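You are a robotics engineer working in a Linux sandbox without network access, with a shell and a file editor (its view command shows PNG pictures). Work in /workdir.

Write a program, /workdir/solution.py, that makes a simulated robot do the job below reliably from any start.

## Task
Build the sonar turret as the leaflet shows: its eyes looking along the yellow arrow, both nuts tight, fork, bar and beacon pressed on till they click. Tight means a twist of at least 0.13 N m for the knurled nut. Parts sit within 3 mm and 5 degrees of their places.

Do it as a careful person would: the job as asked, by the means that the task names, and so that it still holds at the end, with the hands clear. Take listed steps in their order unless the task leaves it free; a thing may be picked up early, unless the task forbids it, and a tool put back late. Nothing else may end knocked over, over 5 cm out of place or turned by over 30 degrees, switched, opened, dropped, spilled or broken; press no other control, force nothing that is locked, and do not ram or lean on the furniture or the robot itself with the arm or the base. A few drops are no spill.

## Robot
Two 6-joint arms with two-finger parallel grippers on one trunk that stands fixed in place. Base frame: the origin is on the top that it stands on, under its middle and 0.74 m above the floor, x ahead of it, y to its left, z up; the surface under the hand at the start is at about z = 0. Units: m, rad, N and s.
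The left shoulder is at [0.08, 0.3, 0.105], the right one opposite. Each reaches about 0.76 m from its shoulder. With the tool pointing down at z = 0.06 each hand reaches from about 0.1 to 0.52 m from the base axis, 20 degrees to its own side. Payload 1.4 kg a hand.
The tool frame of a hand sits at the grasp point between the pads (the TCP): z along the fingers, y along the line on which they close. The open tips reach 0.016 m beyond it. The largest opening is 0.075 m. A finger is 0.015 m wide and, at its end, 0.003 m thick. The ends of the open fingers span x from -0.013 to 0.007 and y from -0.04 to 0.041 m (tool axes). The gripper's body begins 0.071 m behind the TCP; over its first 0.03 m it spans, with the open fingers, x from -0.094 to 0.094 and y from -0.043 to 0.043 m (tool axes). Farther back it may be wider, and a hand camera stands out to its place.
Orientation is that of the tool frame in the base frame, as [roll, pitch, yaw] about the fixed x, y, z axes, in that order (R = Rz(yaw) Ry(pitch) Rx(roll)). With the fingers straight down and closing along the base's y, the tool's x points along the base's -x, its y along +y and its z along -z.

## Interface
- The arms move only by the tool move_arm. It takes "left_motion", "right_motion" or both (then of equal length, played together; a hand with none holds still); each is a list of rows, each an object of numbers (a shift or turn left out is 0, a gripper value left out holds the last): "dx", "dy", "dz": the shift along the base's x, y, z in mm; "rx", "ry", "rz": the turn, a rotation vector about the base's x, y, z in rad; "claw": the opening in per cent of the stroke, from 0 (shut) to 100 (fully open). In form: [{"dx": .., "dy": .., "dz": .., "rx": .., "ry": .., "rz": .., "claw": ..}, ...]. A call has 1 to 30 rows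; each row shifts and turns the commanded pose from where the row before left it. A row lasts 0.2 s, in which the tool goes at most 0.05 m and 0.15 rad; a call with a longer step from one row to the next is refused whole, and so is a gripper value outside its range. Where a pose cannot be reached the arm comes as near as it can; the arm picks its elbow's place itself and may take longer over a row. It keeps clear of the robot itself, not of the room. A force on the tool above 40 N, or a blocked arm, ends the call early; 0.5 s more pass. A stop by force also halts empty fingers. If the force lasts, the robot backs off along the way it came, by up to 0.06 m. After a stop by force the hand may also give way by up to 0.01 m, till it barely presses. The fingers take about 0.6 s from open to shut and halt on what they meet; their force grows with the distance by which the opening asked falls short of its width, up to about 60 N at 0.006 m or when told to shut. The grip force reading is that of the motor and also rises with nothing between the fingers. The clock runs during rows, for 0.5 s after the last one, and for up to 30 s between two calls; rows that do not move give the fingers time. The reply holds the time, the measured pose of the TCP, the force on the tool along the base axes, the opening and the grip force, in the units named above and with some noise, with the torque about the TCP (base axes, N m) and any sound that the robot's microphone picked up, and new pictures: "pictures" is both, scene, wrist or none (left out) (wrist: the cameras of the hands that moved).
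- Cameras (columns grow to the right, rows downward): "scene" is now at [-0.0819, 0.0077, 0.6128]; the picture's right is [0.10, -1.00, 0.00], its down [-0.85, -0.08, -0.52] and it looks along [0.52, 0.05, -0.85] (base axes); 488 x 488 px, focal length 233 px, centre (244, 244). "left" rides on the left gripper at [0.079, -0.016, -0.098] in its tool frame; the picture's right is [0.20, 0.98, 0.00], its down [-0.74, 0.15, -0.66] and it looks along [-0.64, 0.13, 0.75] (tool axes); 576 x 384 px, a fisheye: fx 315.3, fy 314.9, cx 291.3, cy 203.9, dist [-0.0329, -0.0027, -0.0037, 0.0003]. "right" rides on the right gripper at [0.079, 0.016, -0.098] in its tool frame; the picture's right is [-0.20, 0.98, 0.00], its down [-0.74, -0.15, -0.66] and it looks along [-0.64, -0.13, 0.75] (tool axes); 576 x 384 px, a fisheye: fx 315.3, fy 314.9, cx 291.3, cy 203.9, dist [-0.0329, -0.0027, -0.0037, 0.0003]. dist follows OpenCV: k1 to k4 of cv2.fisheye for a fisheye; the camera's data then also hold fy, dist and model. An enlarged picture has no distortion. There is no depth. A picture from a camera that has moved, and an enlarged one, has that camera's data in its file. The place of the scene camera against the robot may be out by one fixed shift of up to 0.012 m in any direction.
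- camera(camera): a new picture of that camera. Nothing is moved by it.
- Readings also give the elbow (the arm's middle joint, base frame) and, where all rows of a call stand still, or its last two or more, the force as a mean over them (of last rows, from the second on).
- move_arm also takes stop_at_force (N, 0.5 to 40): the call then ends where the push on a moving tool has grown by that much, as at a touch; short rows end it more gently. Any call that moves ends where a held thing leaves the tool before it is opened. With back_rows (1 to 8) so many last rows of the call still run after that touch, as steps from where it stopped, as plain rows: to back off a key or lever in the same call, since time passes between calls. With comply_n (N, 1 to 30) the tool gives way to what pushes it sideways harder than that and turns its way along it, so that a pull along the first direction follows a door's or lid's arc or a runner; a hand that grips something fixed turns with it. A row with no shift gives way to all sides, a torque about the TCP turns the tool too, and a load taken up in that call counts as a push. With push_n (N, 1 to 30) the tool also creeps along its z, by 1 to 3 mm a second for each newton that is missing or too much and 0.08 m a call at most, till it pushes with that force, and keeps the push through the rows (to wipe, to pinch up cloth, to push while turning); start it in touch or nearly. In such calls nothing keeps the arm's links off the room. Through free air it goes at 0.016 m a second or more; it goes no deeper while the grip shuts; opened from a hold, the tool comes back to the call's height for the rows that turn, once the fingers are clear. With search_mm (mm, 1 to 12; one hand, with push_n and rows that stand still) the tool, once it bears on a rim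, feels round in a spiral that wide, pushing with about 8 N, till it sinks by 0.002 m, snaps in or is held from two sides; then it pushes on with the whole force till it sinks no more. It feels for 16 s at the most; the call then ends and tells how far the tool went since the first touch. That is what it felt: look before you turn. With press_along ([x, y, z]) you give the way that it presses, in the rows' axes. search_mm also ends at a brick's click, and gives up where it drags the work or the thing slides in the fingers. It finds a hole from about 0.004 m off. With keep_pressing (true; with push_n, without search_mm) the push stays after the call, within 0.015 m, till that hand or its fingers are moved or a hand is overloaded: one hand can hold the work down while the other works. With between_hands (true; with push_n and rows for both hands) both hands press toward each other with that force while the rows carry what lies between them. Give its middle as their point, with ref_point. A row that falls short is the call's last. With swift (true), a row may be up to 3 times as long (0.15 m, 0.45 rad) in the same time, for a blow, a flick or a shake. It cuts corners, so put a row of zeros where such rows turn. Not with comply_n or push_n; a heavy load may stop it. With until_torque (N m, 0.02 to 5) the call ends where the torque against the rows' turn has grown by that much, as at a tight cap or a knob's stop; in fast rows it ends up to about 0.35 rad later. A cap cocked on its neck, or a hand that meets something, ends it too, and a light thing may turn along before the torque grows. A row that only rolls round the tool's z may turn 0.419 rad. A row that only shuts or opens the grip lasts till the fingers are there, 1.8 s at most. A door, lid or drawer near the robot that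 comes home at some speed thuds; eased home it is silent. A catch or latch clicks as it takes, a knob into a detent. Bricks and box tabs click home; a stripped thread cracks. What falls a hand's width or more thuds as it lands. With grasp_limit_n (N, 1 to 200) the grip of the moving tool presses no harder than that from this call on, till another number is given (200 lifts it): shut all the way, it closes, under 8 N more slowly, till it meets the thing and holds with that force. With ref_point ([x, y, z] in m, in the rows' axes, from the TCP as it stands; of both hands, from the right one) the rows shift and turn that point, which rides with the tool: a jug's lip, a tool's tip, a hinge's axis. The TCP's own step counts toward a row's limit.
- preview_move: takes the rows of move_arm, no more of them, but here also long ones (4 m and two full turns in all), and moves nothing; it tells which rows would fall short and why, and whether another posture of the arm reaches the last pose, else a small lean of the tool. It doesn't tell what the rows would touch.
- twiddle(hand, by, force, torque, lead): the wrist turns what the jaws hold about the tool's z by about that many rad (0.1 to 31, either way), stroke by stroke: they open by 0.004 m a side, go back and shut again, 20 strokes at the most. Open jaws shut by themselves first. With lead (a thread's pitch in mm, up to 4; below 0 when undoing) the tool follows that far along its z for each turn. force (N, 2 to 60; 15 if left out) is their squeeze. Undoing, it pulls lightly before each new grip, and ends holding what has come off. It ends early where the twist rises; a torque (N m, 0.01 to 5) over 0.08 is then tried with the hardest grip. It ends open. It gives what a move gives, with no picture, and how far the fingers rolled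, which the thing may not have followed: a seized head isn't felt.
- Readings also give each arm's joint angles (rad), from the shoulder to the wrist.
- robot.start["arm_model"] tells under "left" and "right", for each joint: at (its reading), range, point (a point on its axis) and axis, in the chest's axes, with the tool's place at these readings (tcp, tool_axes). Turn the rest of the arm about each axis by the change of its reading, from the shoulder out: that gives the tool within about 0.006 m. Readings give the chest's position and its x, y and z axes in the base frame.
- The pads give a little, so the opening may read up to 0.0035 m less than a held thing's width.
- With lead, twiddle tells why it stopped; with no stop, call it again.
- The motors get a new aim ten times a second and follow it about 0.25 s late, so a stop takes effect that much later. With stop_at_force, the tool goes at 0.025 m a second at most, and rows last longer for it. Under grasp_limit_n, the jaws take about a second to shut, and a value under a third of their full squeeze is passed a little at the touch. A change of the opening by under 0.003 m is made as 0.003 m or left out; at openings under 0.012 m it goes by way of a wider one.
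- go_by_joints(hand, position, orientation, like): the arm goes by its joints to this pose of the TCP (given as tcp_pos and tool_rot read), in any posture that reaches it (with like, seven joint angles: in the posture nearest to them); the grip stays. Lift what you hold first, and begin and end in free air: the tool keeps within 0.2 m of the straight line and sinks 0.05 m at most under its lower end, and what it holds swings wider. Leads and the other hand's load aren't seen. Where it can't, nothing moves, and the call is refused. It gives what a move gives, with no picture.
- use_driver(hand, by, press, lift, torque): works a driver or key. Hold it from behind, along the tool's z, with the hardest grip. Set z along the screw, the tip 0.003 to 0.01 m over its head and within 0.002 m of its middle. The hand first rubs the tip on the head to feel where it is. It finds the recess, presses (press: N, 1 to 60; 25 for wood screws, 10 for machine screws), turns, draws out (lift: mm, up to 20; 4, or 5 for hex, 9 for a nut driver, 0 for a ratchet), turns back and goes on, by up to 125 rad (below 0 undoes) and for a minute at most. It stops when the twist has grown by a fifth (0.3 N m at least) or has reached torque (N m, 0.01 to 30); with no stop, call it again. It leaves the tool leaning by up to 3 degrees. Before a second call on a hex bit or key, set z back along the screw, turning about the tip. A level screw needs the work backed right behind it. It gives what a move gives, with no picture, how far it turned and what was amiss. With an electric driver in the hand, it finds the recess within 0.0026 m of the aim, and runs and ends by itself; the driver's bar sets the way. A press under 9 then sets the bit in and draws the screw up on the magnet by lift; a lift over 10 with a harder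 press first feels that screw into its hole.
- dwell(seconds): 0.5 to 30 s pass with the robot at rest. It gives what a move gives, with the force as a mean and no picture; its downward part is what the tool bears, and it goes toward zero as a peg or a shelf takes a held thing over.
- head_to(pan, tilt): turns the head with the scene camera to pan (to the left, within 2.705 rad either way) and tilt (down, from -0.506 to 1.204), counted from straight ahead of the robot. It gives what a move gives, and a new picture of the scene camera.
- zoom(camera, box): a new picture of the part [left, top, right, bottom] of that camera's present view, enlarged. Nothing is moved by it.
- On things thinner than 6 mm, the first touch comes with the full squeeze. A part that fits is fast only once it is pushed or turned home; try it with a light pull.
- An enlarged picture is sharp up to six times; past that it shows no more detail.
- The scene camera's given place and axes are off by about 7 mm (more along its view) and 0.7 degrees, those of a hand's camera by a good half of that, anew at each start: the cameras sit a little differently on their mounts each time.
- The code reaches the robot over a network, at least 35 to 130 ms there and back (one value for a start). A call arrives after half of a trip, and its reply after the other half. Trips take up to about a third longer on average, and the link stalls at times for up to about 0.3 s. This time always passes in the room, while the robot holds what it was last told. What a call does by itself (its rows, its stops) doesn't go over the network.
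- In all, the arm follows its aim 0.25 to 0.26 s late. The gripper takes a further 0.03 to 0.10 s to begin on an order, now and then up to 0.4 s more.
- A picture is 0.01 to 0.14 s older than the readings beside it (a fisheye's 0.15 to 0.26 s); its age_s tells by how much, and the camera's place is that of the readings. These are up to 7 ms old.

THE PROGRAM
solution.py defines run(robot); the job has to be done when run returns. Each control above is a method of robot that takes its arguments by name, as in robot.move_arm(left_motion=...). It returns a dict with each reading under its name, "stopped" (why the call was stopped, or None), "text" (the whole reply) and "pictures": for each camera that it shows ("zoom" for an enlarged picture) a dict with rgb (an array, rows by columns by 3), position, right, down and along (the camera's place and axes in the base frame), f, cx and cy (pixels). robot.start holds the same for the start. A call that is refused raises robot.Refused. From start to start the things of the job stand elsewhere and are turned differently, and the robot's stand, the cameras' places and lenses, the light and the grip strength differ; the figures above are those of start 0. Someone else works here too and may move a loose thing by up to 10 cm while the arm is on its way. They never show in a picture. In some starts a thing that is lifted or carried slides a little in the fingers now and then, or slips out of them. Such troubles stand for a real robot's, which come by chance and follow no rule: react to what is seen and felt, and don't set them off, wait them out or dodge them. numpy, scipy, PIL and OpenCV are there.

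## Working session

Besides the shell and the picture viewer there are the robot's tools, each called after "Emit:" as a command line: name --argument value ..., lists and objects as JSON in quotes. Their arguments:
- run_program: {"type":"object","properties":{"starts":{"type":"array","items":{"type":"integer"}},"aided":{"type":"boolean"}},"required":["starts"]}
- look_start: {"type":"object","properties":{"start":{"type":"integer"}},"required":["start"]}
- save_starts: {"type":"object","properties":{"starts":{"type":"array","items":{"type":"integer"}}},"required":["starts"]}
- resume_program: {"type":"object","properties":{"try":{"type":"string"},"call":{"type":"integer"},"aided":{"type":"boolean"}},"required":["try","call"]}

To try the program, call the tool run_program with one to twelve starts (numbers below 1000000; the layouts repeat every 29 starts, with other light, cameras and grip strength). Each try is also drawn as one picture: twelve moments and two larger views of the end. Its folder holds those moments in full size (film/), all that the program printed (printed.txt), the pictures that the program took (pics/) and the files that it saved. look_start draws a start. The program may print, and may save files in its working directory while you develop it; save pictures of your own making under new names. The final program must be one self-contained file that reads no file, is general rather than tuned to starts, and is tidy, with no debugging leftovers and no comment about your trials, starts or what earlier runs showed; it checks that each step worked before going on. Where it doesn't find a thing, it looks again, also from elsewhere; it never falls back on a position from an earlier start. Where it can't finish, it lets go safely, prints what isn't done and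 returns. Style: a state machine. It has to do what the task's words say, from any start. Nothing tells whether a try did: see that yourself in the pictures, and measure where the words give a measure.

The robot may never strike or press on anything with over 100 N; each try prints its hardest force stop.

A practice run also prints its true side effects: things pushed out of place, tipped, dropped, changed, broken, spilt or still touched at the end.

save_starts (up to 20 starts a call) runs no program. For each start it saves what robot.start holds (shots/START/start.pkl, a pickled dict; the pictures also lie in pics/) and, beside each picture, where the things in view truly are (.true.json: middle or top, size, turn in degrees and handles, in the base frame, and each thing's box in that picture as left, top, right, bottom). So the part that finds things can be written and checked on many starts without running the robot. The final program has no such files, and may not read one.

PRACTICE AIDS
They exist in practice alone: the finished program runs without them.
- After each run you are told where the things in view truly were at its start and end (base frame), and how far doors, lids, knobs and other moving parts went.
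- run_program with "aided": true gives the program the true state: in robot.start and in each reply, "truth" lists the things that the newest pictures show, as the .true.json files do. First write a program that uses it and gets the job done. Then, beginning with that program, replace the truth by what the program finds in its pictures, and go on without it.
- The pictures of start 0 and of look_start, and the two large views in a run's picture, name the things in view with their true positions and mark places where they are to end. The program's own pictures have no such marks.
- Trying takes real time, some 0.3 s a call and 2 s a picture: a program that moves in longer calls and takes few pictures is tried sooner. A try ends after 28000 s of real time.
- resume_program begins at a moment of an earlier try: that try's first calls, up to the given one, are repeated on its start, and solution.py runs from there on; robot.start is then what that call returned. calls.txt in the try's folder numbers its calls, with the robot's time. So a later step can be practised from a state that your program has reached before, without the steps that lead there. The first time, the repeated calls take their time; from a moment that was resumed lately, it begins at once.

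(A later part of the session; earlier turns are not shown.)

```bash
cd /workdir; ls -la . dev; wc -l dev/*.py
```

```text
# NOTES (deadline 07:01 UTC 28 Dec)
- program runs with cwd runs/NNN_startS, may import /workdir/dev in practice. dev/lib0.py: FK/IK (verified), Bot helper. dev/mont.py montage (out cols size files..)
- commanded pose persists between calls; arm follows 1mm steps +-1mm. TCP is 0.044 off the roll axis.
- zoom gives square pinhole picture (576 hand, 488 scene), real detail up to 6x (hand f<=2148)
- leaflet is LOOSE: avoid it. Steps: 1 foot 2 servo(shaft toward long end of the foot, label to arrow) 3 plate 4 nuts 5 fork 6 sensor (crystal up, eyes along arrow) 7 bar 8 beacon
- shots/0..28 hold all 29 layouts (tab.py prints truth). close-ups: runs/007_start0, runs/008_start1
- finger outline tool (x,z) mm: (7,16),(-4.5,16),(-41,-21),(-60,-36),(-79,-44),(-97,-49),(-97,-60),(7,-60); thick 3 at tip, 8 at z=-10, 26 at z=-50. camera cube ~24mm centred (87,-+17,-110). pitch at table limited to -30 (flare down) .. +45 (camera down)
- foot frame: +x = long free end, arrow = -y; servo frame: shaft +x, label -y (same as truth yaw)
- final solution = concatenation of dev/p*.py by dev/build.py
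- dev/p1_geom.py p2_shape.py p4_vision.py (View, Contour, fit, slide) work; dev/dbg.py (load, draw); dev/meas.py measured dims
foot {'h': 10.19, 'b': 1.62, 'px': -10.08, 'ax': -0.01, 'aw': 11.23, 'ay0': 23.96, 'ay1': 39.03, 'sx': 60.24, 'sy': 0.18, 's0': 1.31, 's1': 8.85, 'ox': 23.67, 'oy': 13.6, 'ix': 20.83, 'iy': 10.72, 'ph': 32.12, 'pd': 40.16, 'pr': 5.99, 'pz': 41.0, 'sr': 2.5, 'c': 1.0, 'top': 56.24, 'cw': 0.98} [0.77, 0.85, 0.79, 0.79]
servo {'h': 36.67, 'b': 1.38, 'lx': 15.01, 'l0': 6.76, 'l1': 18.76, 'hx': 23.98, 'hy': 4.99, 'hr': 2.04, 'fx': 27.0, 'fy': 9.45, 'f0': 26.32, 'f1': 28.71, 'sx': 9.98, 'br': 6.9, 'bh': 38.98, 'sr': 2.96, 'c': 0.88, 'top': 46.14} [0.9, 0.84, 0.89, 0.87]
plate {'oy': 17.81, 'ix': 20.89, 'iy': 10.74, 'h': 4.1, 'hx': 40.14, 'hr': 3.17} [0.95, 0.65, 0.41, 0.66]
nut {'h': 7.88, 'r2': 9.47, 'hr': 2.84} [0.67, 0.64, 0.66, 0.63]
bar {'y': 8.06, 'h': 8.0, 'b': 0.64, 'hx': 26.31, 'hr': 2.34, 'bx': 7.52, 'by': 7.49, 'top': 16.12, 's': 4.24, 's2': 3.27} [0.91, 0.88, 0.61]
beacon {'pr': 3.03, 'c': 0.69, 'z0': 5.59, 'z1': 11.62, 'r0': 8.49, 'r1': 8.25, 'z2': 23.85, 'r2': 6.53, 'z3': 28.26, 'r3': 2.85, 'z4': 30.42, 'top': 30.85} [0.9, 0.91, 0.9]
fork {'hr': 7.01, 'hc': 0.36, 'z0': 9.68, 'z1': 13.79, 'br': 3.18, 'by': 7.84, 'b': 0.93, 'x0': 20.47, 'x1': 23.67, 'x2': 28.94, 'uy': 5.89, 'z2': 41.8, 'px': 26.17, 'pr': 1.96, 'c': 0.91, 'top': 47.34, 'sl': 1.03} [0.86, 0.37, 0.55, 0.77, 0.82, 0.76]
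sensor {'t': 0.73, 'h': 27.09, 'kx': 10.96, 'ky': 2.56, 'k0': 8.36, 'k1': 17.14, 'qx': 4.99, 'qy': 2.68, 'q0': 21.29, 'q1': 24.33, 'cx': 11.42, 'cz': 13.02, 'cr': 7.96, 'cl': 12.67, 'mr': 6.59} [0.87, 0.91, 0.62, 0.67, 0.91, 0.9, 0.87, 0.7, 0.79]
.:
total 52
drwxr-xr-x  7 agent agent 4096 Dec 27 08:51 .
drwxr-xr-x 22 root  root  4096 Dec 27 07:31 ..
drwxr-xr-x  3 agent agent 4096 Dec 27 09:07 dev
-rwxr-xr-x  1 agent agent  197 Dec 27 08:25 fm.sh
-rwxr-xr-x  1 agent agent  222 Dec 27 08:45 lg.sh
drwxr-xr-x  2 agent agent 4096 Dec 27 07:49 pics
drwxr-xr-x 51 agent agent 4096 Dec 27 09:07 runs
drwxr-xr-x 31 agent agent 4096 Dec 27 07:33 shots
-rw-r--r--  1 agent agent  904 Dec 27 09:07 solution.py
drwxr-xr-x  3 agent agent 4096 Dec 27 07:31 start0
-rw-r--r--  1 agent agent  736 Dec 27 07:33 tab.py

dev:
total 180148
drwxr-xr-x 3 agent agent     4096 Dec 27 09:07 .
drwxr-xr-x 7 agent agent     4096 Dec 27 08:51 ..
drwxr-xr-x 2 agent agent     4096 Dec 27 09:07 __pycache__
-rw-r--r-- 1 agent agent      720 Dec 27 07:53 cal1.py
-rw-r--r-- 1 agent agent     1750 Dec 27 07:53 cal2.py
-rw-r--r-- 1 agent agent    31457 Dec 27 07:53 cal_011_start0.pkl
-rw-r--r-- 1 agent agent    31457 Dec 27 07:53 cal_011_start10.pkl
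-rw-r--r-- 1 agent agent    31457 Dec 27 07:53 cal_011_start44.pkl
-rw-r--r-- 1 agent agent      957 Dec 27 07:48 dbg.py
-rw-r--r-- 1 agent agent     2953 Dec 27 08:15 fing.py
-rw-r--r-- 1 agent agent 14931652 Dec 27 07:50 fit_bar.pkl
-rw-r--r-- 1 agent agent 14931652 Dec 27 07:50 fit_beacon.pkl
-rw-r--r-- 1 agent agent 19908790 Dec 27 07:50 fit_foot.pkl
-rw-r--r-- 1 agent agent 29863066 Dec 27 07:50 fit_fork.pkl
-rw-r--r-- 1 agent agent 19908790 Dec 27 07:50 fit_nut.pkl
-rw-r--r-- 1 agent agent 19908790 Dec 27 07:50 fit_plate.pkl
-rw-r--r-- 1 agent agent 44794480 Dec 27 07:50 fit_sensor.pkl
-rw-r--r-- 1 agent agent 19908790 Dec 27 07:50 fit_servo.pkl
-rw-r--r-- 1 agent agent     2689 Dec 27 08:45 harness.py
-rw-r--r-- 1 agent agent      807 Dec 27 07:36 k0.py
-rw-r--r-- 1 agent agent     4914 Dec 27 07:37 lib0.py
-rw-r--r-- 1 agent agent     1398 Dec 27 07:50 m1.txt
-rw-r--r-- 1 agent agent      725 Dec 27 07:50 m2.txt
-rw-r--r-- 1 agent agent     7314 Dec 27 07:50 meas.py
-rw-r--r-- 1 agent agent      744 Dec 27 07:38 mont.py
-rw-r--r-- 1 agent agent     1500 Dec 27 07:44 ortho.py
-rw-r--r-- 1 agent agent     2123 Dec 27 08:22 p1_geom.py
-rw-r--r-- 1 agent agent     5552 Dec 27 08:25 p2_shape.py
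-rw-r--r-- 1 agent agent     4501 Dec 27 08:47 p3_parts.py
-rw-r--r-- 1 agent agent    10969 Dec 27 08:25 p4_vision.py
-rw-r--r-- 1 agent agent     2757 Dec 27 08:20 p5_kin.py
-rw-r--r-- 1 agent agent    11488 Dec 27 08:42 p6_find.py
-rw-r--r-- 1 agent agent     3662 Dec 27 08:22 p7_belief.py
-rw-r--r-- 1 agent agent     9594 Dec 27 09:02 p8_robot.py
-rw-r--r-- 1 agent agent    14253 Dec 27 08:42 p9_plan.py
-rw-r--r-- 1 agent agent     9865 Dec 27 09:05 pa_bench.py
-rw-r--r-- 1 agent agent     4569 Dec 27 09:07 pb_hands.py
-rw-r--r-- 1 agent agent      676 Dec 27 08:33 plot.py
-rw-r--r-- 1 agent agent     3014 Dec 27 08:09 scenecams.pkl
-rw-r--r-- 1 agent agent      693 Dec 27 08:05 stitch.py
-rw-r--r-- 1 agent agent     1071 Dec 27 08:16 t1.py
-rw-r--r-- 1 agent agent     1764 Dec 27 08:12 tdet.py
-rw-r--r-- 1 agent agent     2632 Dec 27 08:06 x_survey.py
-rw-r--r-- 1 agent agent     2030 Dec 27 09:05 xs.py
    15 dev/cal1.py
    34 dev/cal2.py
    16 dev/dbg.py
    50 dev/fing.py
    52 dev/harness.py
    20 dev/k0.py
    94 dev/lib0.py
    93 dev/meas.py
    14 dev/mont.py
    20 dev/ortho.py
    94 dev/p1_geom.py
   125 dev/p2_shape.py
    92 dev/p3_parts.py
   202 dev/p4_vision.py
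    55 dev/p5_kin.py
   224 dev/p6_find.py
    89 dev/p7_belief.py
   216 dev/p8_robot.py
   264 dev/p9_plan.py
   179 dev/pa_bench.py
    97 dev/pb_hands.py
     9 dev/plot.py
    13 dev/stitch.py
    17 dev/t1.py
    25 dev/tdet.py
    50 dev/x_survey.py
    39 dev/xs.py
  2198 total
```

```bash
cd /workdir/dev; cat p1_geom.py p2_shape.py p3_parts.py
```

```text
import collections
import copy
import functools
import itertools

import cv2
import numpy as np
from scipy.linalg import block_diag
from scipy.spatial import ConvexHull
from scipy.spatial.transform import Rotation

MM = 0.001
DEG = np.pi / 180
X, Y, Z = np.eye(3)


# ---------------------------------------------------------------- rigid motions

def rot(vector):
    return cv2.Rodrigues(np.asarray(vector, float))[0]


def rotvec(R):
    return Rotation.from_matrix(R[:3, :3]).as_rotvec()


def pose(R=None, p=(0, 0, 0)):
    T = np.eye(4)
    if R is not None:
        T[:3, :3] = R
    T[:3, 3] = p
    return T


def shift(p):
    return pose(None, p)


def turn(vector, about=(0, 0, 0)):
    R = rot(vector)
    return pose(R, about - R @ np.asarray(about, float))


def inv(T):
    return pose(T[:3, :3].T, -T[:3, :3].T @ T[:3, 3])


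def apply(T, points):
    """Points as placed by a pose, or by each of a stack of poses."""
    return np.asarray(points) @ np.swapaxes(T[..., :3, :3], -1, -2) + (T[:, None] if T.ndim > 2 else T)[..., :3, 3]


def shifted(T, step):
    T = T.copy()
    T[..., :3, 3] += step
    return T


def norm(v):
    return np.linalg.norm(v, axis=-1)


def unit(v):
    return np.asarray(v, float) / np.maximum(norm(v), 1e-12)[..., None]


def angle_between(a, b):
    return np.arccos(np.clip(unit(a) @ unit(b), -1, 1))


def swing(a, b):
    """The shortest turn that takes direction a to direction b, as a rotation vector."""
    axis = np.cross(a, b)
    if norm(axis) < 1e-9:
        axis = np.cross(a, X if abs(a[0]) < 0.9 else Y)
    return unit(axis) * angle_between(a, b)


def difference(A, B):
    """Shift and rotation vector that take pose B to pose A."""
    return np.r_[A[:3, 3] - B[:3, 3], rotvec(A[:3, :3] @ B[:3, :3].T)]


def nudge(T, step):
    return pose(rot(step[3:]) @ T[:3, :3], T[:3, 3] + step[:3])


def grid(*axes):
    return np.array(list(itertools.product(*axes)), float)


def spreads(shifts, turns):
    """A covariance of poses from its spreads in mm and degrees."""
    return np.diag(np.square(np.r_[np.ones(3) * shifts * MM, np.ones(3) * turns * DEG]))
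from p1_geom import *


# ---------------------------------------------------------------- shapes made of convex solids

class Solid:
    """A convex piece of one colour; edges are its creases as (from, to, normal, normal)."""

    def __init__(self, vertices, colour, edges=()):
        self.vertices = np.asarray(vertices, float) * MM
        planes = ConvexHull(self.vertices).equations
        self.planes = planes[np.unique(np.round(planes, 5), axis=0, return_index=True)[1]]
        self.colour = colour
        self.edges = np.array(edges, float).reshape(-1, 4, 3) * [[MM], [MM], [1], [1]]
        self.centre = (self.vertices.min(0) + self.vertices.max(0)) / 2
        self.radius = norm(self.vertices - self.centre).max()


def box(xs, ys, zs, colour, bevel=0.0, marks=()):
    low, high = np.sort(np.array([xs, ys, zs], float)).T
    middle, half = (low + high) / 2, (high - low) / 2
    signs = grid((-1, 1), (-1, 1), (-1, 1))
    rounding = unit(grid((0, 1), (0, 1), (0, 1))[1:]) if bevel else np.zeros((1, 3))
    vertices = [middle + s * (half - bevel + bevel * d) for s in signs for d in rounding]
    edges = []
    for a in range(3):
        for s in signs[signs[:, a] < 0]:
            inset = half - 0.29 * bevel
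            inset[a] = half[a] - bevel
            normals = np.delete(np.diag(s), a, 0)
            edges.append((middle + s * inset, middle + (s + 2 * np.eye(3)[a]) * inset, *normals))
    return Solid(vertices, colour, edges + list(marks))


def circle(axis, sides):
    a = np.arange(sides) * 2 * np.pi / sides
    return np.c_[np.cos(a), np.sin(a), 0 * a] @ rot(swing(Z, axis)).T


def lathe(origin, profile, colour, axis=Z, sides=24, marks=()):
    """A round solid from (radius, height) pairs; its sharper rims are creases."""
    ring = circle(axis, sides)
    rims = [origin + r * ring + h * np.asarray(axis) for r, h in profile]
    outline = np.array([(0, profile[0][1])] + list(profile) + [(0, profile[-1][1])], float)
    slopes = unit(np.diff(outline, axis=0))
    edges = []
    for rim, before, after in zip(rims, slopes, slopes[1:]):
        if before @ after < 0.75:
            for a, b, out in zip(rim, np.roll(rim, -1, 0), unit(ring + np.roll(ring, -1, 0))):
                edges.append((a, b, *(s[1] * out - s[0] * np.asarray(axis) for s in (before, after))))
    return Solid(np.vstack(rims), colour, edges + list(marks))


def outline_mark(points, normal):
    points = np.asarray(points, float)
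    return [(a, b, normal, normal) for a, b in zip(points, np.roll(points, -1, 0))]


def round_mark(centre, radius, normal):
    return outline_mark(centre + radius * circle(normal, 20), normal)


def square_mark(xs, ys, z, normal=Z):
    return outline_mark([(xs[0], ys[0], z), (xs[1], ys[0], z), (xs[1], ys[1], z), (xs[0], ys[1], z)], normal)


def frame(outer, inner, zs, colour, x=0.0, marks=()):
    """Four walls round a rectangular opening, from the half sizes outside and inside."""
    (ox, oy), (ix, iy) = outer, inner
    ends = [box((x + s * ix, x + s * ox), (-oy, oy), zs, colour) for s in (-1, 1)]
    return ends + [box((x - ix, x + ix), (-oy, -iy), zs, colour, marks=marks),
                   box((x - ix, x + ix), (iy, oy), zs, colour)]


def skin(solid, spacing):
    """Points all over a solid's surface, about the spacing apart."""
    points = [solid.vertices]
    for corners in solid.vertices[ConvexHull(solid.vertices).simplices]:
        n = int(2 * norm(corners - np.roll(corners, 1, 0)).max() / spacing) + 1
        a, b = np.tril_indices(n + 1)
        points.append(np.c_[n - a, a - b, b] @ corners / n)
    points = np.vstack(points)
    outermost = np.argsort(-norm(points - solid.centre))
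    return points[outermost[np.unique(np.floor(points[outermost] / spacing), axis=0, return_index=True)[1]]]


class Shape:
    """Below the floor, its solids are too rough to be matched with pictures."""

    def __init__(self, solids, floor=-np.inf):
        self.solids, self.floor = solids, floor
        self.vertices = np.vstack([s.vertices for s in solids])
        self.low, self.high = self.vertices.min(0), self.vertices.max(0)
        self.centre = (self.low + self.high) / 2
        self.radius = norm(self.vertices - self.centre).max()

    def skin(self):
        return np.vstack([skin(solid, 3 * MM) for solid in self.solids])


def cast(bodies, rays):
    """Distance, solid's number and surface normal where unit rays from the origin first meet
    the bodies, which are (shape, pose) pairs."""
    depth = np.full(len(rays), np.inf)
    which = np.full(len(rays), -1)
    normals = np.zeros((len(rays), 3))
    number = -1
    for shape, T in bodies:
        eye, local = inv(T)[:3, 3], rays @ T[:3, :3]
        for solid in shape.solids:
            number += 1
            towards = solid.centre - eye
            near = np.flatnonzero(towards @ towards - np.maximum(local @ towards, 0) ** 2 < solid.radius ** 2)
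            if not len(near):
                continue
            rate = local[near] @ solid.planes[:, :3].T
            rate[rate == 0] = 1e-12
            t = -(solid.planes[:, :3] @ eye + solid.planes[:, 3]) / rate
            entries = np.where(rate < 0, t, -np.inf)
            face, entry = entries.argmax(1), entries.max(1)
            hit = (entry < np.where(rate > 0, t, np.inf).min(1)) & (entry > 0) & (entry < depth[near])
            depth[near[hit]], which[near[hit]] = entry[hit], number
            normals[near[hit]] = solid.planes[face[hit], :3] @ T[:3, :3].T
    return depth, which, normals
from p2_shape import *


# ---------------------------------------------------------------- the parts, in mm, each upright on z = 0

ORIGIN = np.zeros(3)
SIDES = (-1, 1)
POCKET_X, STUD_SPAN, PIN_SPAN = -10, 40.1, 26.2


def at(x=0.0, y=0.0, z=0.0):
    return np.array([x, y, z], float)


def make_foot():
    arrow = outline_mark([(-11.2, -24, 10.15), (11.2, -24, 10.15), (0, -39, 10.15)], Z)
    rim = square_mark((POCKET_X - 21.7, POCKET_X + 21.7), (-11.7, 11.7), 32)
    solids = [box((-70, 70), (-42, 42), (0, 10.1), 'grey', 1.6, arrow),
              box((-60, 60), (-42.2, -41), (1.3, 8.8), 'yellow')]
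    solids += [lathe(at(x, y), [(4, -3), (4, 0)], 'black', sides=8) for x, y in grid((-58, 58), (-30, 30))]
    solids += frame((23.6, 13.6), (20.7, 10.7), (10.1, 32), 'black', POCKET_X, rim)
    for s in SIDES:
        base = at(POCKET_X + s * STUD_SPAN)
        solids += [lathe(base, [(6, 10.1), (6, 41)], 'steel'),
                   lathe(base, [(2.5, 41), (2.5, 55.2), (1.5, 56.2)], 'steel', sides=12)]
    return Shape(solids)


def make_servo():
    label = outline_mark([(-15, -10.05, 6.7), (15, -10.05, 6.7), (15, -10.05, 18.7), (-15, -10.05, 18.7)], -Y)
    holes = [m for x, y in grid((-24, 24), (-5, 5)) for m in round_mark(at(x, y, 28.75), 2, Z)]
    return Shape([box((-20, 20), (-10, 10), (0, 36.6), 'blue', 1.3, label),
                  box((-27, 27), (-9.5, 9.5), (26.3, 28.7), 'blue', 0.4, holes),
                  lathe(at(10), [(6.9, 36.6), (6.9, 38.9)], 'blue'),
                  lathe(at(10), [(3, 38.9), (3, 45.2), (2.1, 46.1)], 'brass', sides=16)])


def make_plate():
    holes = [m for s in SIDES for z, normal in ((4, Z), (0, -Z))
             for m in round_mark(at(s * STUD_SPAN, 0, z), 3.15, normal)]
    return Shape(frame((51, 17.8), (20.85, 10.75), (0, 4), 'steel', marks=holes))


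def make_nut():
    return Shape([lathe(ORIGIN, [(9.65, 4), (9.95, 4.7), (9.95, 11.1), (9.4, 12)], 'brass',
                        marks=round_mark(at(z=12), 2.85, Z)),
                  lathe(ORIGIN, [(4.7, 0), (5, 0.3), (5, 4)], 'brass', sides=16,
                        marks=round_mark(ORIGIN, 2.8, -Z))])


def make_fork():
    solids = [lathe(ORIGIN, [(6.6, 0), (7, 0.4), (7, 9.8)], 'orange', marks=round_mark(ORIGIN, 3.2, -Z)),
              box((-29, 29), (-7.9, 7.9), (9.8, 13.8), 'orange', 0.9)]
    for s in SIDES:
        solids += [box((s * 23.6, s * 28.9), (-5.9, 5.9), (13.8, 41.8), 'orange', 0.4),
                   lathe(at(s * PIN_SPAN), [(2, 41.8), (2, 46.5), (1.1, 47.4)], 'orange', sides=12)]
        solids += [box((s * 20.5, s * 23.6), (t * 1.2, t * 5.9), (13.8, 41.8), 'orange') for t in SIDES]
    return Shape(solids)


def make_sensor():
    eyes = [lathe(at(s * 11.45, 0, 13), [(8, 0.8), (8, 12.7)], 'steel', -Y,
                  marks=round_mark(at(s * 11.45, -12.7, 13), 6.6, -Y)) for s in SIDES]
    return Shape([box((-23, 23), (-0.8, 0.8), (0, 27), 'blue'),
                  box((-11, 11), (0.8, 3.3), (8.4, 17.2), 'black'),
                  box((-5, 5), (-3.5, -0.8), (21.3, 24.3), 'steel', 1.0)] + eyes)


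def make_bar():
    holes = [m for s in SIDES for z, normal in ((8, Z), (0, -Z))
             for m in round_mark(at(s * PIN_SPAN, 0, z), 2.3, normal)]
    socket = square_mark((-4.25, 4.25), (-4.25, 4.25), 16) + square_mark((-3.25, 3.25), (-3.25, 3.25), 15.2)
    return Shape([box((-31, 31), (-8, 8), (0, 8), 'orange', 0.6, holes),
                  box((-7.5, 7.5), (-7.5, 7.5), (8, 16), 'orange', marks=socket)])


def make_beacon():
    return Shape([lathe(ORIGIN, [(2.3, 0), (3, 0.7), (3, 5.6)], 'steel', sides=16),
                  lathe(ORIGIN, [(9, 5.6), (9, 11.6)], 'black'),
                  lathe(ORIGIN, [(8.5, 11.6), (8.25, 23.85), (6.5, 28.3), (2.85, 30.4), (0.1, 30.85)], 'red')])


SHAPES = {'foot': make_foot(), 'servo': make_servo(), 'plate': make_plate(), 'nut': make_nut(),
          'fork': make_fork(), 'sensor': make_sensor(), 'bar': make_bar(), 'beacon': make_beacon()}


# The parts board, with the leaflet toward its +y, and what is fixed on it.
BOARD_TOP = 11 * MM
BOARD = Shape([box((-250, 250), (-135, 135), (10, 11), 'green'), box((-250, 250), (-135, 135), (0, 10), 'wood')])
HOLDERS = Shape([box((107, 163), (-24, 4), (11, 21), 'black'), box((198, 222), (-22, 2), (11, 21), 'black'),
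                 lathe(at(135, -80), [(14, 11), (14, 17)], 'wood'), lathe(at(135, -80), [(3, 17), (3, 25)], 'steel')])
RISERS = Shape([box((x - 5, x + 5), (-10, 20), (11, 23), 'wood') for x in (-188, -132)])
```

```bash
cd /workdir/dev; cat p4_vision.py p5_kin.py p7_belief.py
```

```text
from p2_shape import *


# ---------------------------------------------------------------- pictures and edge fitting

BOARD_TINT = np.array([-0.37, -0.2], np.float32)


class View:
    """An enlarged (pinhole) picture with the pose of its camera."""

    def __init__(self, picture, T=None, bias=0.0):
        self.rgb = picture['rgb']
        self.f = picture['f']
        self.centre = np.array([picture['cx'], picture['cy']]) - 0.5
        self.T = camera_pose(picture) if T is None else T
        self.size = np.array(self.rgb.shape[1::-1])
        self.smooth = cv2.GaussianBlur(np.sqrt(self.rgb.astype(np.float32) + 4), (0, 0), 0.8)
        levels = np.log(self.smooth ** 2 + 4)
        tint = levels[..., ::2] - levels[..., 1:2]
        sample = tint[::4, ::4].reshape(-1, 2)
        board = (np.abs(sample - BOARD_TINT - (-0.05, 0)) < (0.22, 0.13)).all(1)
        self.bias = np.median(sample[board], 0) - BOARD_TINT if board.mean() > 0.03 else bias
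        self.tint = tint - self.bias

    def mask(self, colour):
        """Where the picture has a colour, by its red and blue against its green."""
        red, blue = self.tint[..., 0], self.tint[..., 1]
        if colour == 'blue':
            return (blue > 0.25) & (red < -0.15)
        if colour == 'red':
            return (red > 0.65) & (blue > -0.55)
        if colour in ('orange', 'brass'):
            reddish = red > np.where(self.rgb[..., 0] > 240, 0.3, 0.43)
            return reddish & (blue < -0.5) if colour == 'orange' else ~reddish & (blue < -0.62)
        if colour == 'green':
            return (red < -0.25) & (np.abs(blue + 0.2) < 0.1)
        return (np.abs(red) < 0.13) & (np.abs(blue - 0.02) < 0.16)

    def around(self, point, radius):
        """The part of the view that shows a ball in the room."""
        half = 1.3 * self.f * radius / apply(inv(self.T), point)[2]
        (left, top), (right, bottom) = np.clip(self.project(point) + [[-half], [half]], 0, self.size).astype(int)
        part = copy.copy(self)
        part.rgb, part.smooth, part.tint = (a[top:bottom, left:right] for a in (self.rgb, self.smooth, self.tint))
        part.centre, part.size = self.centre - (left, top), np.array([right - left, bottom - top])
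        return part

    def project(self, points):
        """Of points in the room."""
        return self.pixels(apply(inv(self.T), points))

    def on_level(self, pixels, z):
        """Where the pixels' rays meet the height z."""
        rays = self.rays(pixels) @ self.T[:3, :3].T
        return self.T[:3, 3] + rays * (z - self.T[2, 3]) / np.minimum(rays[..., 2:], -1e-3)

    def pixels(self, points):
        """Of points in the camera's frame."""
        return self.centre + self.f * points[..., :2] / np.maximum(points[..., 2:], 1e-3)

    def rays(self, pixels):
        flat = (np.asarray(pixels, float) - self.centre) / self.f
        return unit(np.concatenate([flat, np.ones_like(flat[..., :1])], -1))

    def shows(self, pixels, border=3):
        return ((pixels > border) & (pixels < self.size - 1 - border)).all(-1)


def camera_pose(picture):
    u, _, vt = np.linalg.svd(np.array([picture['right'], picture['down'], picture['along']]).T)
    return pose(u @ vt, picture['position'])


class Contour:
    """Samples of the edges that a shape at pose T (camera's frame) shows in a view."""

    def __init__(self, view, shape, T, others=(), count=350):
        eye = inv(T)[:3, 3]
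        segments, owners, printed = [], [], []
        for k, solid in enumerate(shape.solids):
            flat = view.pixels(apply(T, solid.vertices)).astype(np.float32)
            hull = solid.vertices[cv2.convexHull(flat, returnPoints=False)[:, 0]]
            creases = solid.edges[(np.einsum('nij,nj->ni', solid.edges[:, 2:],
                                             unit(eye - solid.edges[:, 0])) > 0.1).all(1)]
            segments += [np.stack([hull, np.roll(hull, -1, 0)], 1), creases[:, :2]]
            owners.append(np.full(len(hull) + len(creases), k))
            printed += [np.zeros(len(hull), bool), (creases[:, 2] == creases[:, 3]).all(1)]
        segments, owners, printed = np.vstack(segments), np.concatenate(owners), np.concatenate(printed)
        ends = view.pixels(apply(T, segments))
        lengths = np.minimum(norm(ends[:, 1] - ends[:, 0]), view.size.max()) + 1e-6
        marks = np.cumsum(lengths)
        stations = np.arange(0.5, marks[-1], max(2.0, marks[-1] / (2 * count)))
        i = np.searchsorted(marks, stations)
        part = ((marks[i] - stations) / lengths[i])[:, None]
        points = segments[i, 1] + part * (segments[i, 0] - segments[i, 1])
        across = unit(ends[i, 1] - ends[i, 0])[:, ::-1] * (1, -1)
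        seen = apply(T, points)
        pixels, distance = view.pixels(seen), norm(seen)
        step = across * (0.12 * MM * view.f / distance)[:, None]
        bodies = [(shape, T)] + list(others)
        depth, which, normals = (a.reshape(2, len(i), *a.shape[1:]) for a in
                                 cast(bodies, view.rays(np.vstack([pixels - step, pixels + step]))))
        colours = np.array([s.colour for body, _ in bodies for s in body.solids] + [''])[which]
        in_front = (which != owners[i]) & (depth < distance - 0.6 * MM)
        in_front |= (which == owners[i]) & printed[i] & (depth < distance - 1.5 * MM)
        leap = np.abs(np.minimum(depth[0], 9) - np.minimum(depth[1], 9)) > 2 * MM
        two_colours = colours[0] != colours[1]
        bend = (normals[0] * normals[1]).sum(1) < 0.9
        keep = view.shows(pixels) & ~in_front.any(0) & (printed[i] | leap | two_colours | bend)
        keep &= points[:, 2] > shape.floor
        self.points, self.pixels, self.across = points[keep], pixels[keep], across[keep]
        self.weights = np.where(two_colours | printed[i], 1.0, 0.35)[keep]


def edge_profiles(view, pixels, across, reach):
    """Strength of the colour change along each sample's normal, for offsets -reach..reach."""
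    offsets = np.arange(-reach - 1, reach + 2, dtype=np.float32)
    along = across[:, ::-1] * (1, -1)
    total = 0
    for side in (-1.5, 0, 1.5):
        at = ((pixels + side * along)[:, None] + offsets[:, None] * across[:, None]).astype(np.float32)
        total = total + cv2.remap(view.smooth, at, None, cv2.INTER_LINEAR, borderMode=cv2.BORDER_REPLICATE)
    return norm(total[:, 2:] - total[:, :-2]) / 6


def match_edges(view, contour, reach):
    """For each sample the offset to the likeliest edge within reach, and a trust from 0 to 1."""
    strength = edge_profiles(view, contour.pixels, contour.across, reach + 1)
    left, middle, right = strength[:, :-2], strength[:, 1:-1], strength[:, 2:]
    offsets = np.arange(-reach, reach + 1)
    merit = ((middle >= left) & (middle > right)) * np.sqrt(middle) * np.exp(-(offsets / reach) ** 2)
    rows, best = np.arange(len(merit)), merit.argmax(1)
    a, b, c = left[rows, best], middle[rows, best], right[rows, best]
    fine = np.clip(0.5 * (a - c) / np.minimum(a - 2 * b + c, -1e-6), -0.5, 0.5)
    return offsets[best] + fine, np.clip((b - 0.08) / 0.25, 0, 1) * (merit[rows, best] > 0)


def pixel_jacobian(view, seen, across, about):
    """How far samples move along their normals as the body shifts, and turns about a point."""
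    slope = view.f / seen[:, 2:] * np.c_[across, -(across * seen[:, :2]).sum(1) / seen[:, 2]]
    return np.c_[slope, np.cross(seen - about, slope)]


Fit = collections.namedtuple('Fit', 'pose share noise rest')


def fit(shape, T, view, others, reaches, doubt, prior=None):
    """Moves a shape until its edges lie on those of the view, drawn toward prior (else T) as far as
    the covariance doubt allows. Gives the pose, the share of its edges that were found, the
    covariance of what the edges tell, and the further step that they alone would take."""
    prior = (T if prior is None else prior) @ shift(shape.centre)
    firmness, back = np.linalg.inv(doubt), inv(view.T)
    others = [(s, back @ P) for s, P in others]
    for reach in reaches:
        contour = Contour(view, shape, back @ T, others)
        if len(contour.points) < 12:
            return Fit(T, 0.0, None, None)
        offsets, trust = match_edges(view, contour, reach)
        targets = contour.pixels + offsets[:, None] * contour.across
        for spread in np.array([1, 0.5, 0.3, 0.25]) * reach + 0.2:
            middle, seen = apply(T, shape.centre), apply(back @ T, contour.points)
            error = ((targets - view.pixels(seen)) * contour.across).sum(1)
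            J = pixel_jacobian(view, seen, contour.across, apply(back, middle)) @ np.kron(np.eye(2), back[:3, :3])
            w = contour.weights * trust / (1 + (error / spread) ** 2) ** 2 / (4 * spread ** 2)
            H, pull = J.T @ (J * w[:, None]) + np.diag([25.0] * 3 + [0.1] * 3), J.T @ (w * error)
            step = np.linalg.solve(H + firmness, pull + firmness @ difference(prior, T @ shift(shape.centre)))
            T = shift(step[:3]) @ turn(step[3:], middle) @ T
    share = np.average(np.minimum(2 * trust, 1) * np.exp(-(error / 1.5) ** 2), weights=contour.weights)
    return Fit(T, share, np.linalg.inv(H), np.linalg.solve(H, pull) - step)


def edge_maps(view, scale):
    """Blurred edge strength in a picture reduced by scale, for eight directions of the normal."""
    small = cv2.resize(view.smooth, None, fx=1 / scale, fy=1 / scale, interpolation=cv2.INTER_AREA)
    gx, gy = (cv2.Sobel(small, cv2.CV_32F, *order) / 8 for order in ((1, 0), (0, 1)))
    maps = []
    for a in np.arange(8) * np.pi / 8:
        c, s = np.float32(np.cos(a)), np.float32(np.sin(a))
        strength = np.maximum(norm(c * gx + s * gy) - norm(c * gy - s * gx), 0)
        maps.append(cv2.GaussianBlur(strength / (strength + 0.4), (0, 0), 0.8))
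    return np.array(maps)


def slide(view, shape, poses, others=(), reach=60, scale=3):
    """Shifts each pose across the view to where its edges agree best; gives (merit, pose), best first."""
    n = int(reach / scale)
    maps = np.pad(edge_maps(view, scale), ((0, 0), (n + 1, n + 1), (n + 1, n + 1)))
    windows = np.lib.stride_tricks.sliding_window_view(maps, (2 * n + 1, 2 * n + 1), (1, 2))
    back, results = inv(view.T), []
    for T in poses:
        contour = Contour(view, shape, back @ T, [(s, back @ P) for s, P in others], count=200)
        if len(contour.points) < 10:
            continue
        bins = np.round(np.arctan2(*contour.across.T[::-1]) * 8 / np.pi).astype(int) % 8
        u, v = np.round((contour.pixels.T + 0.5) / scale + 0.5).astype(int)
        merit = np.tensordot(contour.weights, windows[bins, v, u], 1) / contour.weights.sum()
        dv, du = np.unravel_index(merit.argmax(), merit.shape)
        middle = apply(back @ T, contour.points.mean(0))
        moved = view.rays(view.pixels(middle) + scale * np.array([du - n, dv - n])) * norm(middle)
        results.append((merit.max(), shift(view.T[:3, :3] @ (moved - middle)) @ T))
    return sorted(results, key=lambda result: -result[0])
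from p1_geom import *


# ---------------------------------------------------------------- the arms' linkage
# Joints: swivel, shoulder, elbow, wrist pitch, wrist yaw, roll; at zero the upper arm
# stands upright and the rest points ahead. Postures and poses may come in stacks.

LINKS = np.array([(0, 0, 0), (0.02, 0, 0), (0, 0, 0.264), (0.245, 0, 0.06), (0.074, 0, 0), (0, 0, 0)])
AXES = np.array([Z, Y, Y, Y, Z, X])
TOOL = pose(np.array([Z, Y, -X]), (0.1664, 0, -0.044))
LOWEST = np.array([-2.58, -1.536, -1.536, -1.536, -1.536, -2.059])
HIGHEST = np.array([2.58, 2.059, 1.483, 1.536, 1.536, 2.059])
BASES = {'left': np.array([0.06, 0.3, 0.105]), 'right': np.array([0.06, -0.3, 0.105])}


def joint_frames(base, q):
    """The frame after each joint, and last the tool's."""
    frames = [shift(base)]
    for link, axis, angle in zip(LINKS, AXES, np.moveaxis(q, -1, 0)[..., None, None]):
        spin = np.pad(np.cross(np.eye(3), axis), (0, 1))
        frames.append(frames[-1] @ (shift(link) + np.sin(angle) * spin + (1 - np.cos(angle)) * spin @ spin))
    return np.array(frames[1:] + [frames[-1] @ TOOL])


def forward(base, q):
    return joint_frames(base, q)[-1]


def inverse(base, T):
    """Joint angles for a tool pose; not-a-number where it is too far."""
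    R = T[..., :3, :3]
    x, y, z = np.moveaxis(T[..., :3, 3] - base - R @ (TOOL[:3, 3] @ TOOL[:3, :3]), -1, 0)
    swivel = np.arctan2(y, x)
    cos, sin = np.cos(swivel)[..., None], np.sin(swivel)[..., None]
    ahead, aside = cos * R[..., 0, :] + sin * R[..., 1, :], cos * R[..., 1, :] - sin * R[..., 0, :]
    pitch, yaw = np.arctan2(-R[..., 2, 2], ahead[..., 2]), np.arcsin(np.clip(aside[..., 2], -1, 1))
    upper, fore, crook = LINKS[2, 2], norm(LINKS[3]), np.arctan2(LINKS[3, 2], LINKS[3, 0])
    out, up = np.hypot(x, y) - LINKS[1, 0] - LINKS[4, 0] * np.cos(pitch), z + LINKS[4, 0] * np.sin(pitch)
    cosine = (out ** 2 + up ** 2 - upper ** 2 - fore ** 2) / (2 * upper * fore)
    bend = np.arccos(np.where(np.abs(cosine) < 1, cosine, np.nan))
    shoulder = np.arctan2(out, up) - np.arctan2(fore * np.sin(bend), upper + fore * cosine)
    elbow = bend + crook - np.pi / 2
    wrist = (pitch - shoulder - elbow + np.pi) % (2 * np.pi) - np.pi
    return np.stack([swivel, shoulder, elbow, wrist, yaw, np.arctan2(aside[..., 0], aside[..., 1])], -1)


def leeway(q):
    """How far the joints are from their nearest stop; below zero where the pose is out of reach."""
    return np.nan_to_num(np.minimum(q - LOWEST, HIGHEST - q).min(-1), nan=-1.0)


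def jacobian(frames, point):
    """Shift of a point of the tool, and its turn, for each joint."""
    axes = np.einsum('nij,nj->ni', frames[:6, :3, :3], AXES)
    return np.c_[np.cross(axes, point - frames[:6, :3, 3]), axes].T
from p6_find import *


# ---------------------------------------------------------------- what is believed about all poses

class Belief:
    """A Kalman filter over the errors of all frames: the arms, the cameras and the parts."""

    def __init__(self):
        self.frames, self.P = [], np.zeros((0, 0))

    def add(self, frame, covariance):
        self.frames.append(frame)
        self.P = block_diag(self.P, covariance)
        return slice(len(self.P) - len(covariance), len(self.P))

    def doubt(self, base, frame):
        """The covariance of a frame's pose against another's, in the room's axes."""
        H = frame.slope(frame.middle) - base.slope(frame.middle)
        return H @ self.P @ H.T

    def measure(self, base, frame, T, noise, rest=0.0):
        """Takes in that the frame stands at T, nudged by rest, if base is where it is believed."""
        relative = inv(base.pose) @ T @ shift(frame.pivot)
        applied = np.zeros(len(self.P))
        for _ in range(3):
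            H = frame.slope(frame.middle) - base.slope(frame.middle)
            gain = np.linalg.solve(H @ self.P @ H.T + noise, H @ self.P).T
            error = difference(base.pose @ relative, frame.pose @ shift(frame.pivot)) + rest
            step = gain @ (error + H @ applied) - applied
            applied += step
            for each in self.frames:
                each.correct(step[each.slots])
        kept = np.eye(len(self.P)) - gain @ H
        self.P = kept @ self.P @ kept.T + gain @ noise @ gain.T


class Frame:
    """An uncertain pose that rides on a parent frame. Its errors count in its own axes, about its pivot."""

    def __init__(self, belief, parent, local, covariance, pivot=ORIGIN):
        self.belief, self.parent, self.local, self.pivot = belief, parent, local, pivot
        self.slots = belief.add(self, covariance)

    @property
    def pose(self):
        return self.parent.pose @ self.local if self.parent else self.local

    @property
    def middle(self):
        return apply(self.pose, self.pivot)

    def own_slope(self, point):
        R = self.pose[:3, :3]
        return np.block([[R, np.cross(R.T, point - self.middle).T], [0 * R, R]])

    def slope(self, point):
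        """How a point of the frame shifts, and the frame turns, with each of the belief's errors."""
        H = self.parent.slope(point) if self.parent else np.zeros((6, len(self.belief.P)))
        H[:, self.slots] += self.own_slope(point)
        return H

    def correct(self, step):
        self.local = self.local @ shift(step[:3]) @ turn(step[3:], self.pivot)

    def loosen(self, covariance):
        """Adds doubt, given in the room's axes."""
        back = self.own_slope(self.middle).T
        self.belief.P[self.slots, self.slots] += back @ covariance @ back.T

    def attach(self, parent):
        """Lets it ride on another frame from where it is."""
        before, T = self.slope(self.middle), self.pose
        self.parent, self.local = parent, inv(parent.pose) @ T
        change = np.eye(len(self.belief.P))
        change[self.slots] += self.own_slope(self.middle).T @ (before - self.slope(self.middle))
        self.belief.P = change @ self.belief.P @ change.T

    def put(self, parent, T, covariance):
        """Forgets where it was."""
        self.parent, self.local = parent, inv(parent.pose) @ T
        self.belief.P[self.slots] = self.belief.P[:, self.slots] = 0
        self.loosen(covariance)


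class Part(Frame):
    def __init__(self, belief, name):
        self.name, self.kind, self.shape = name, KINDS[name], SHAPES[name]
        super().__init__(belief, None, np.eye(4), spreads(0, 0), self.shape.centre)
```

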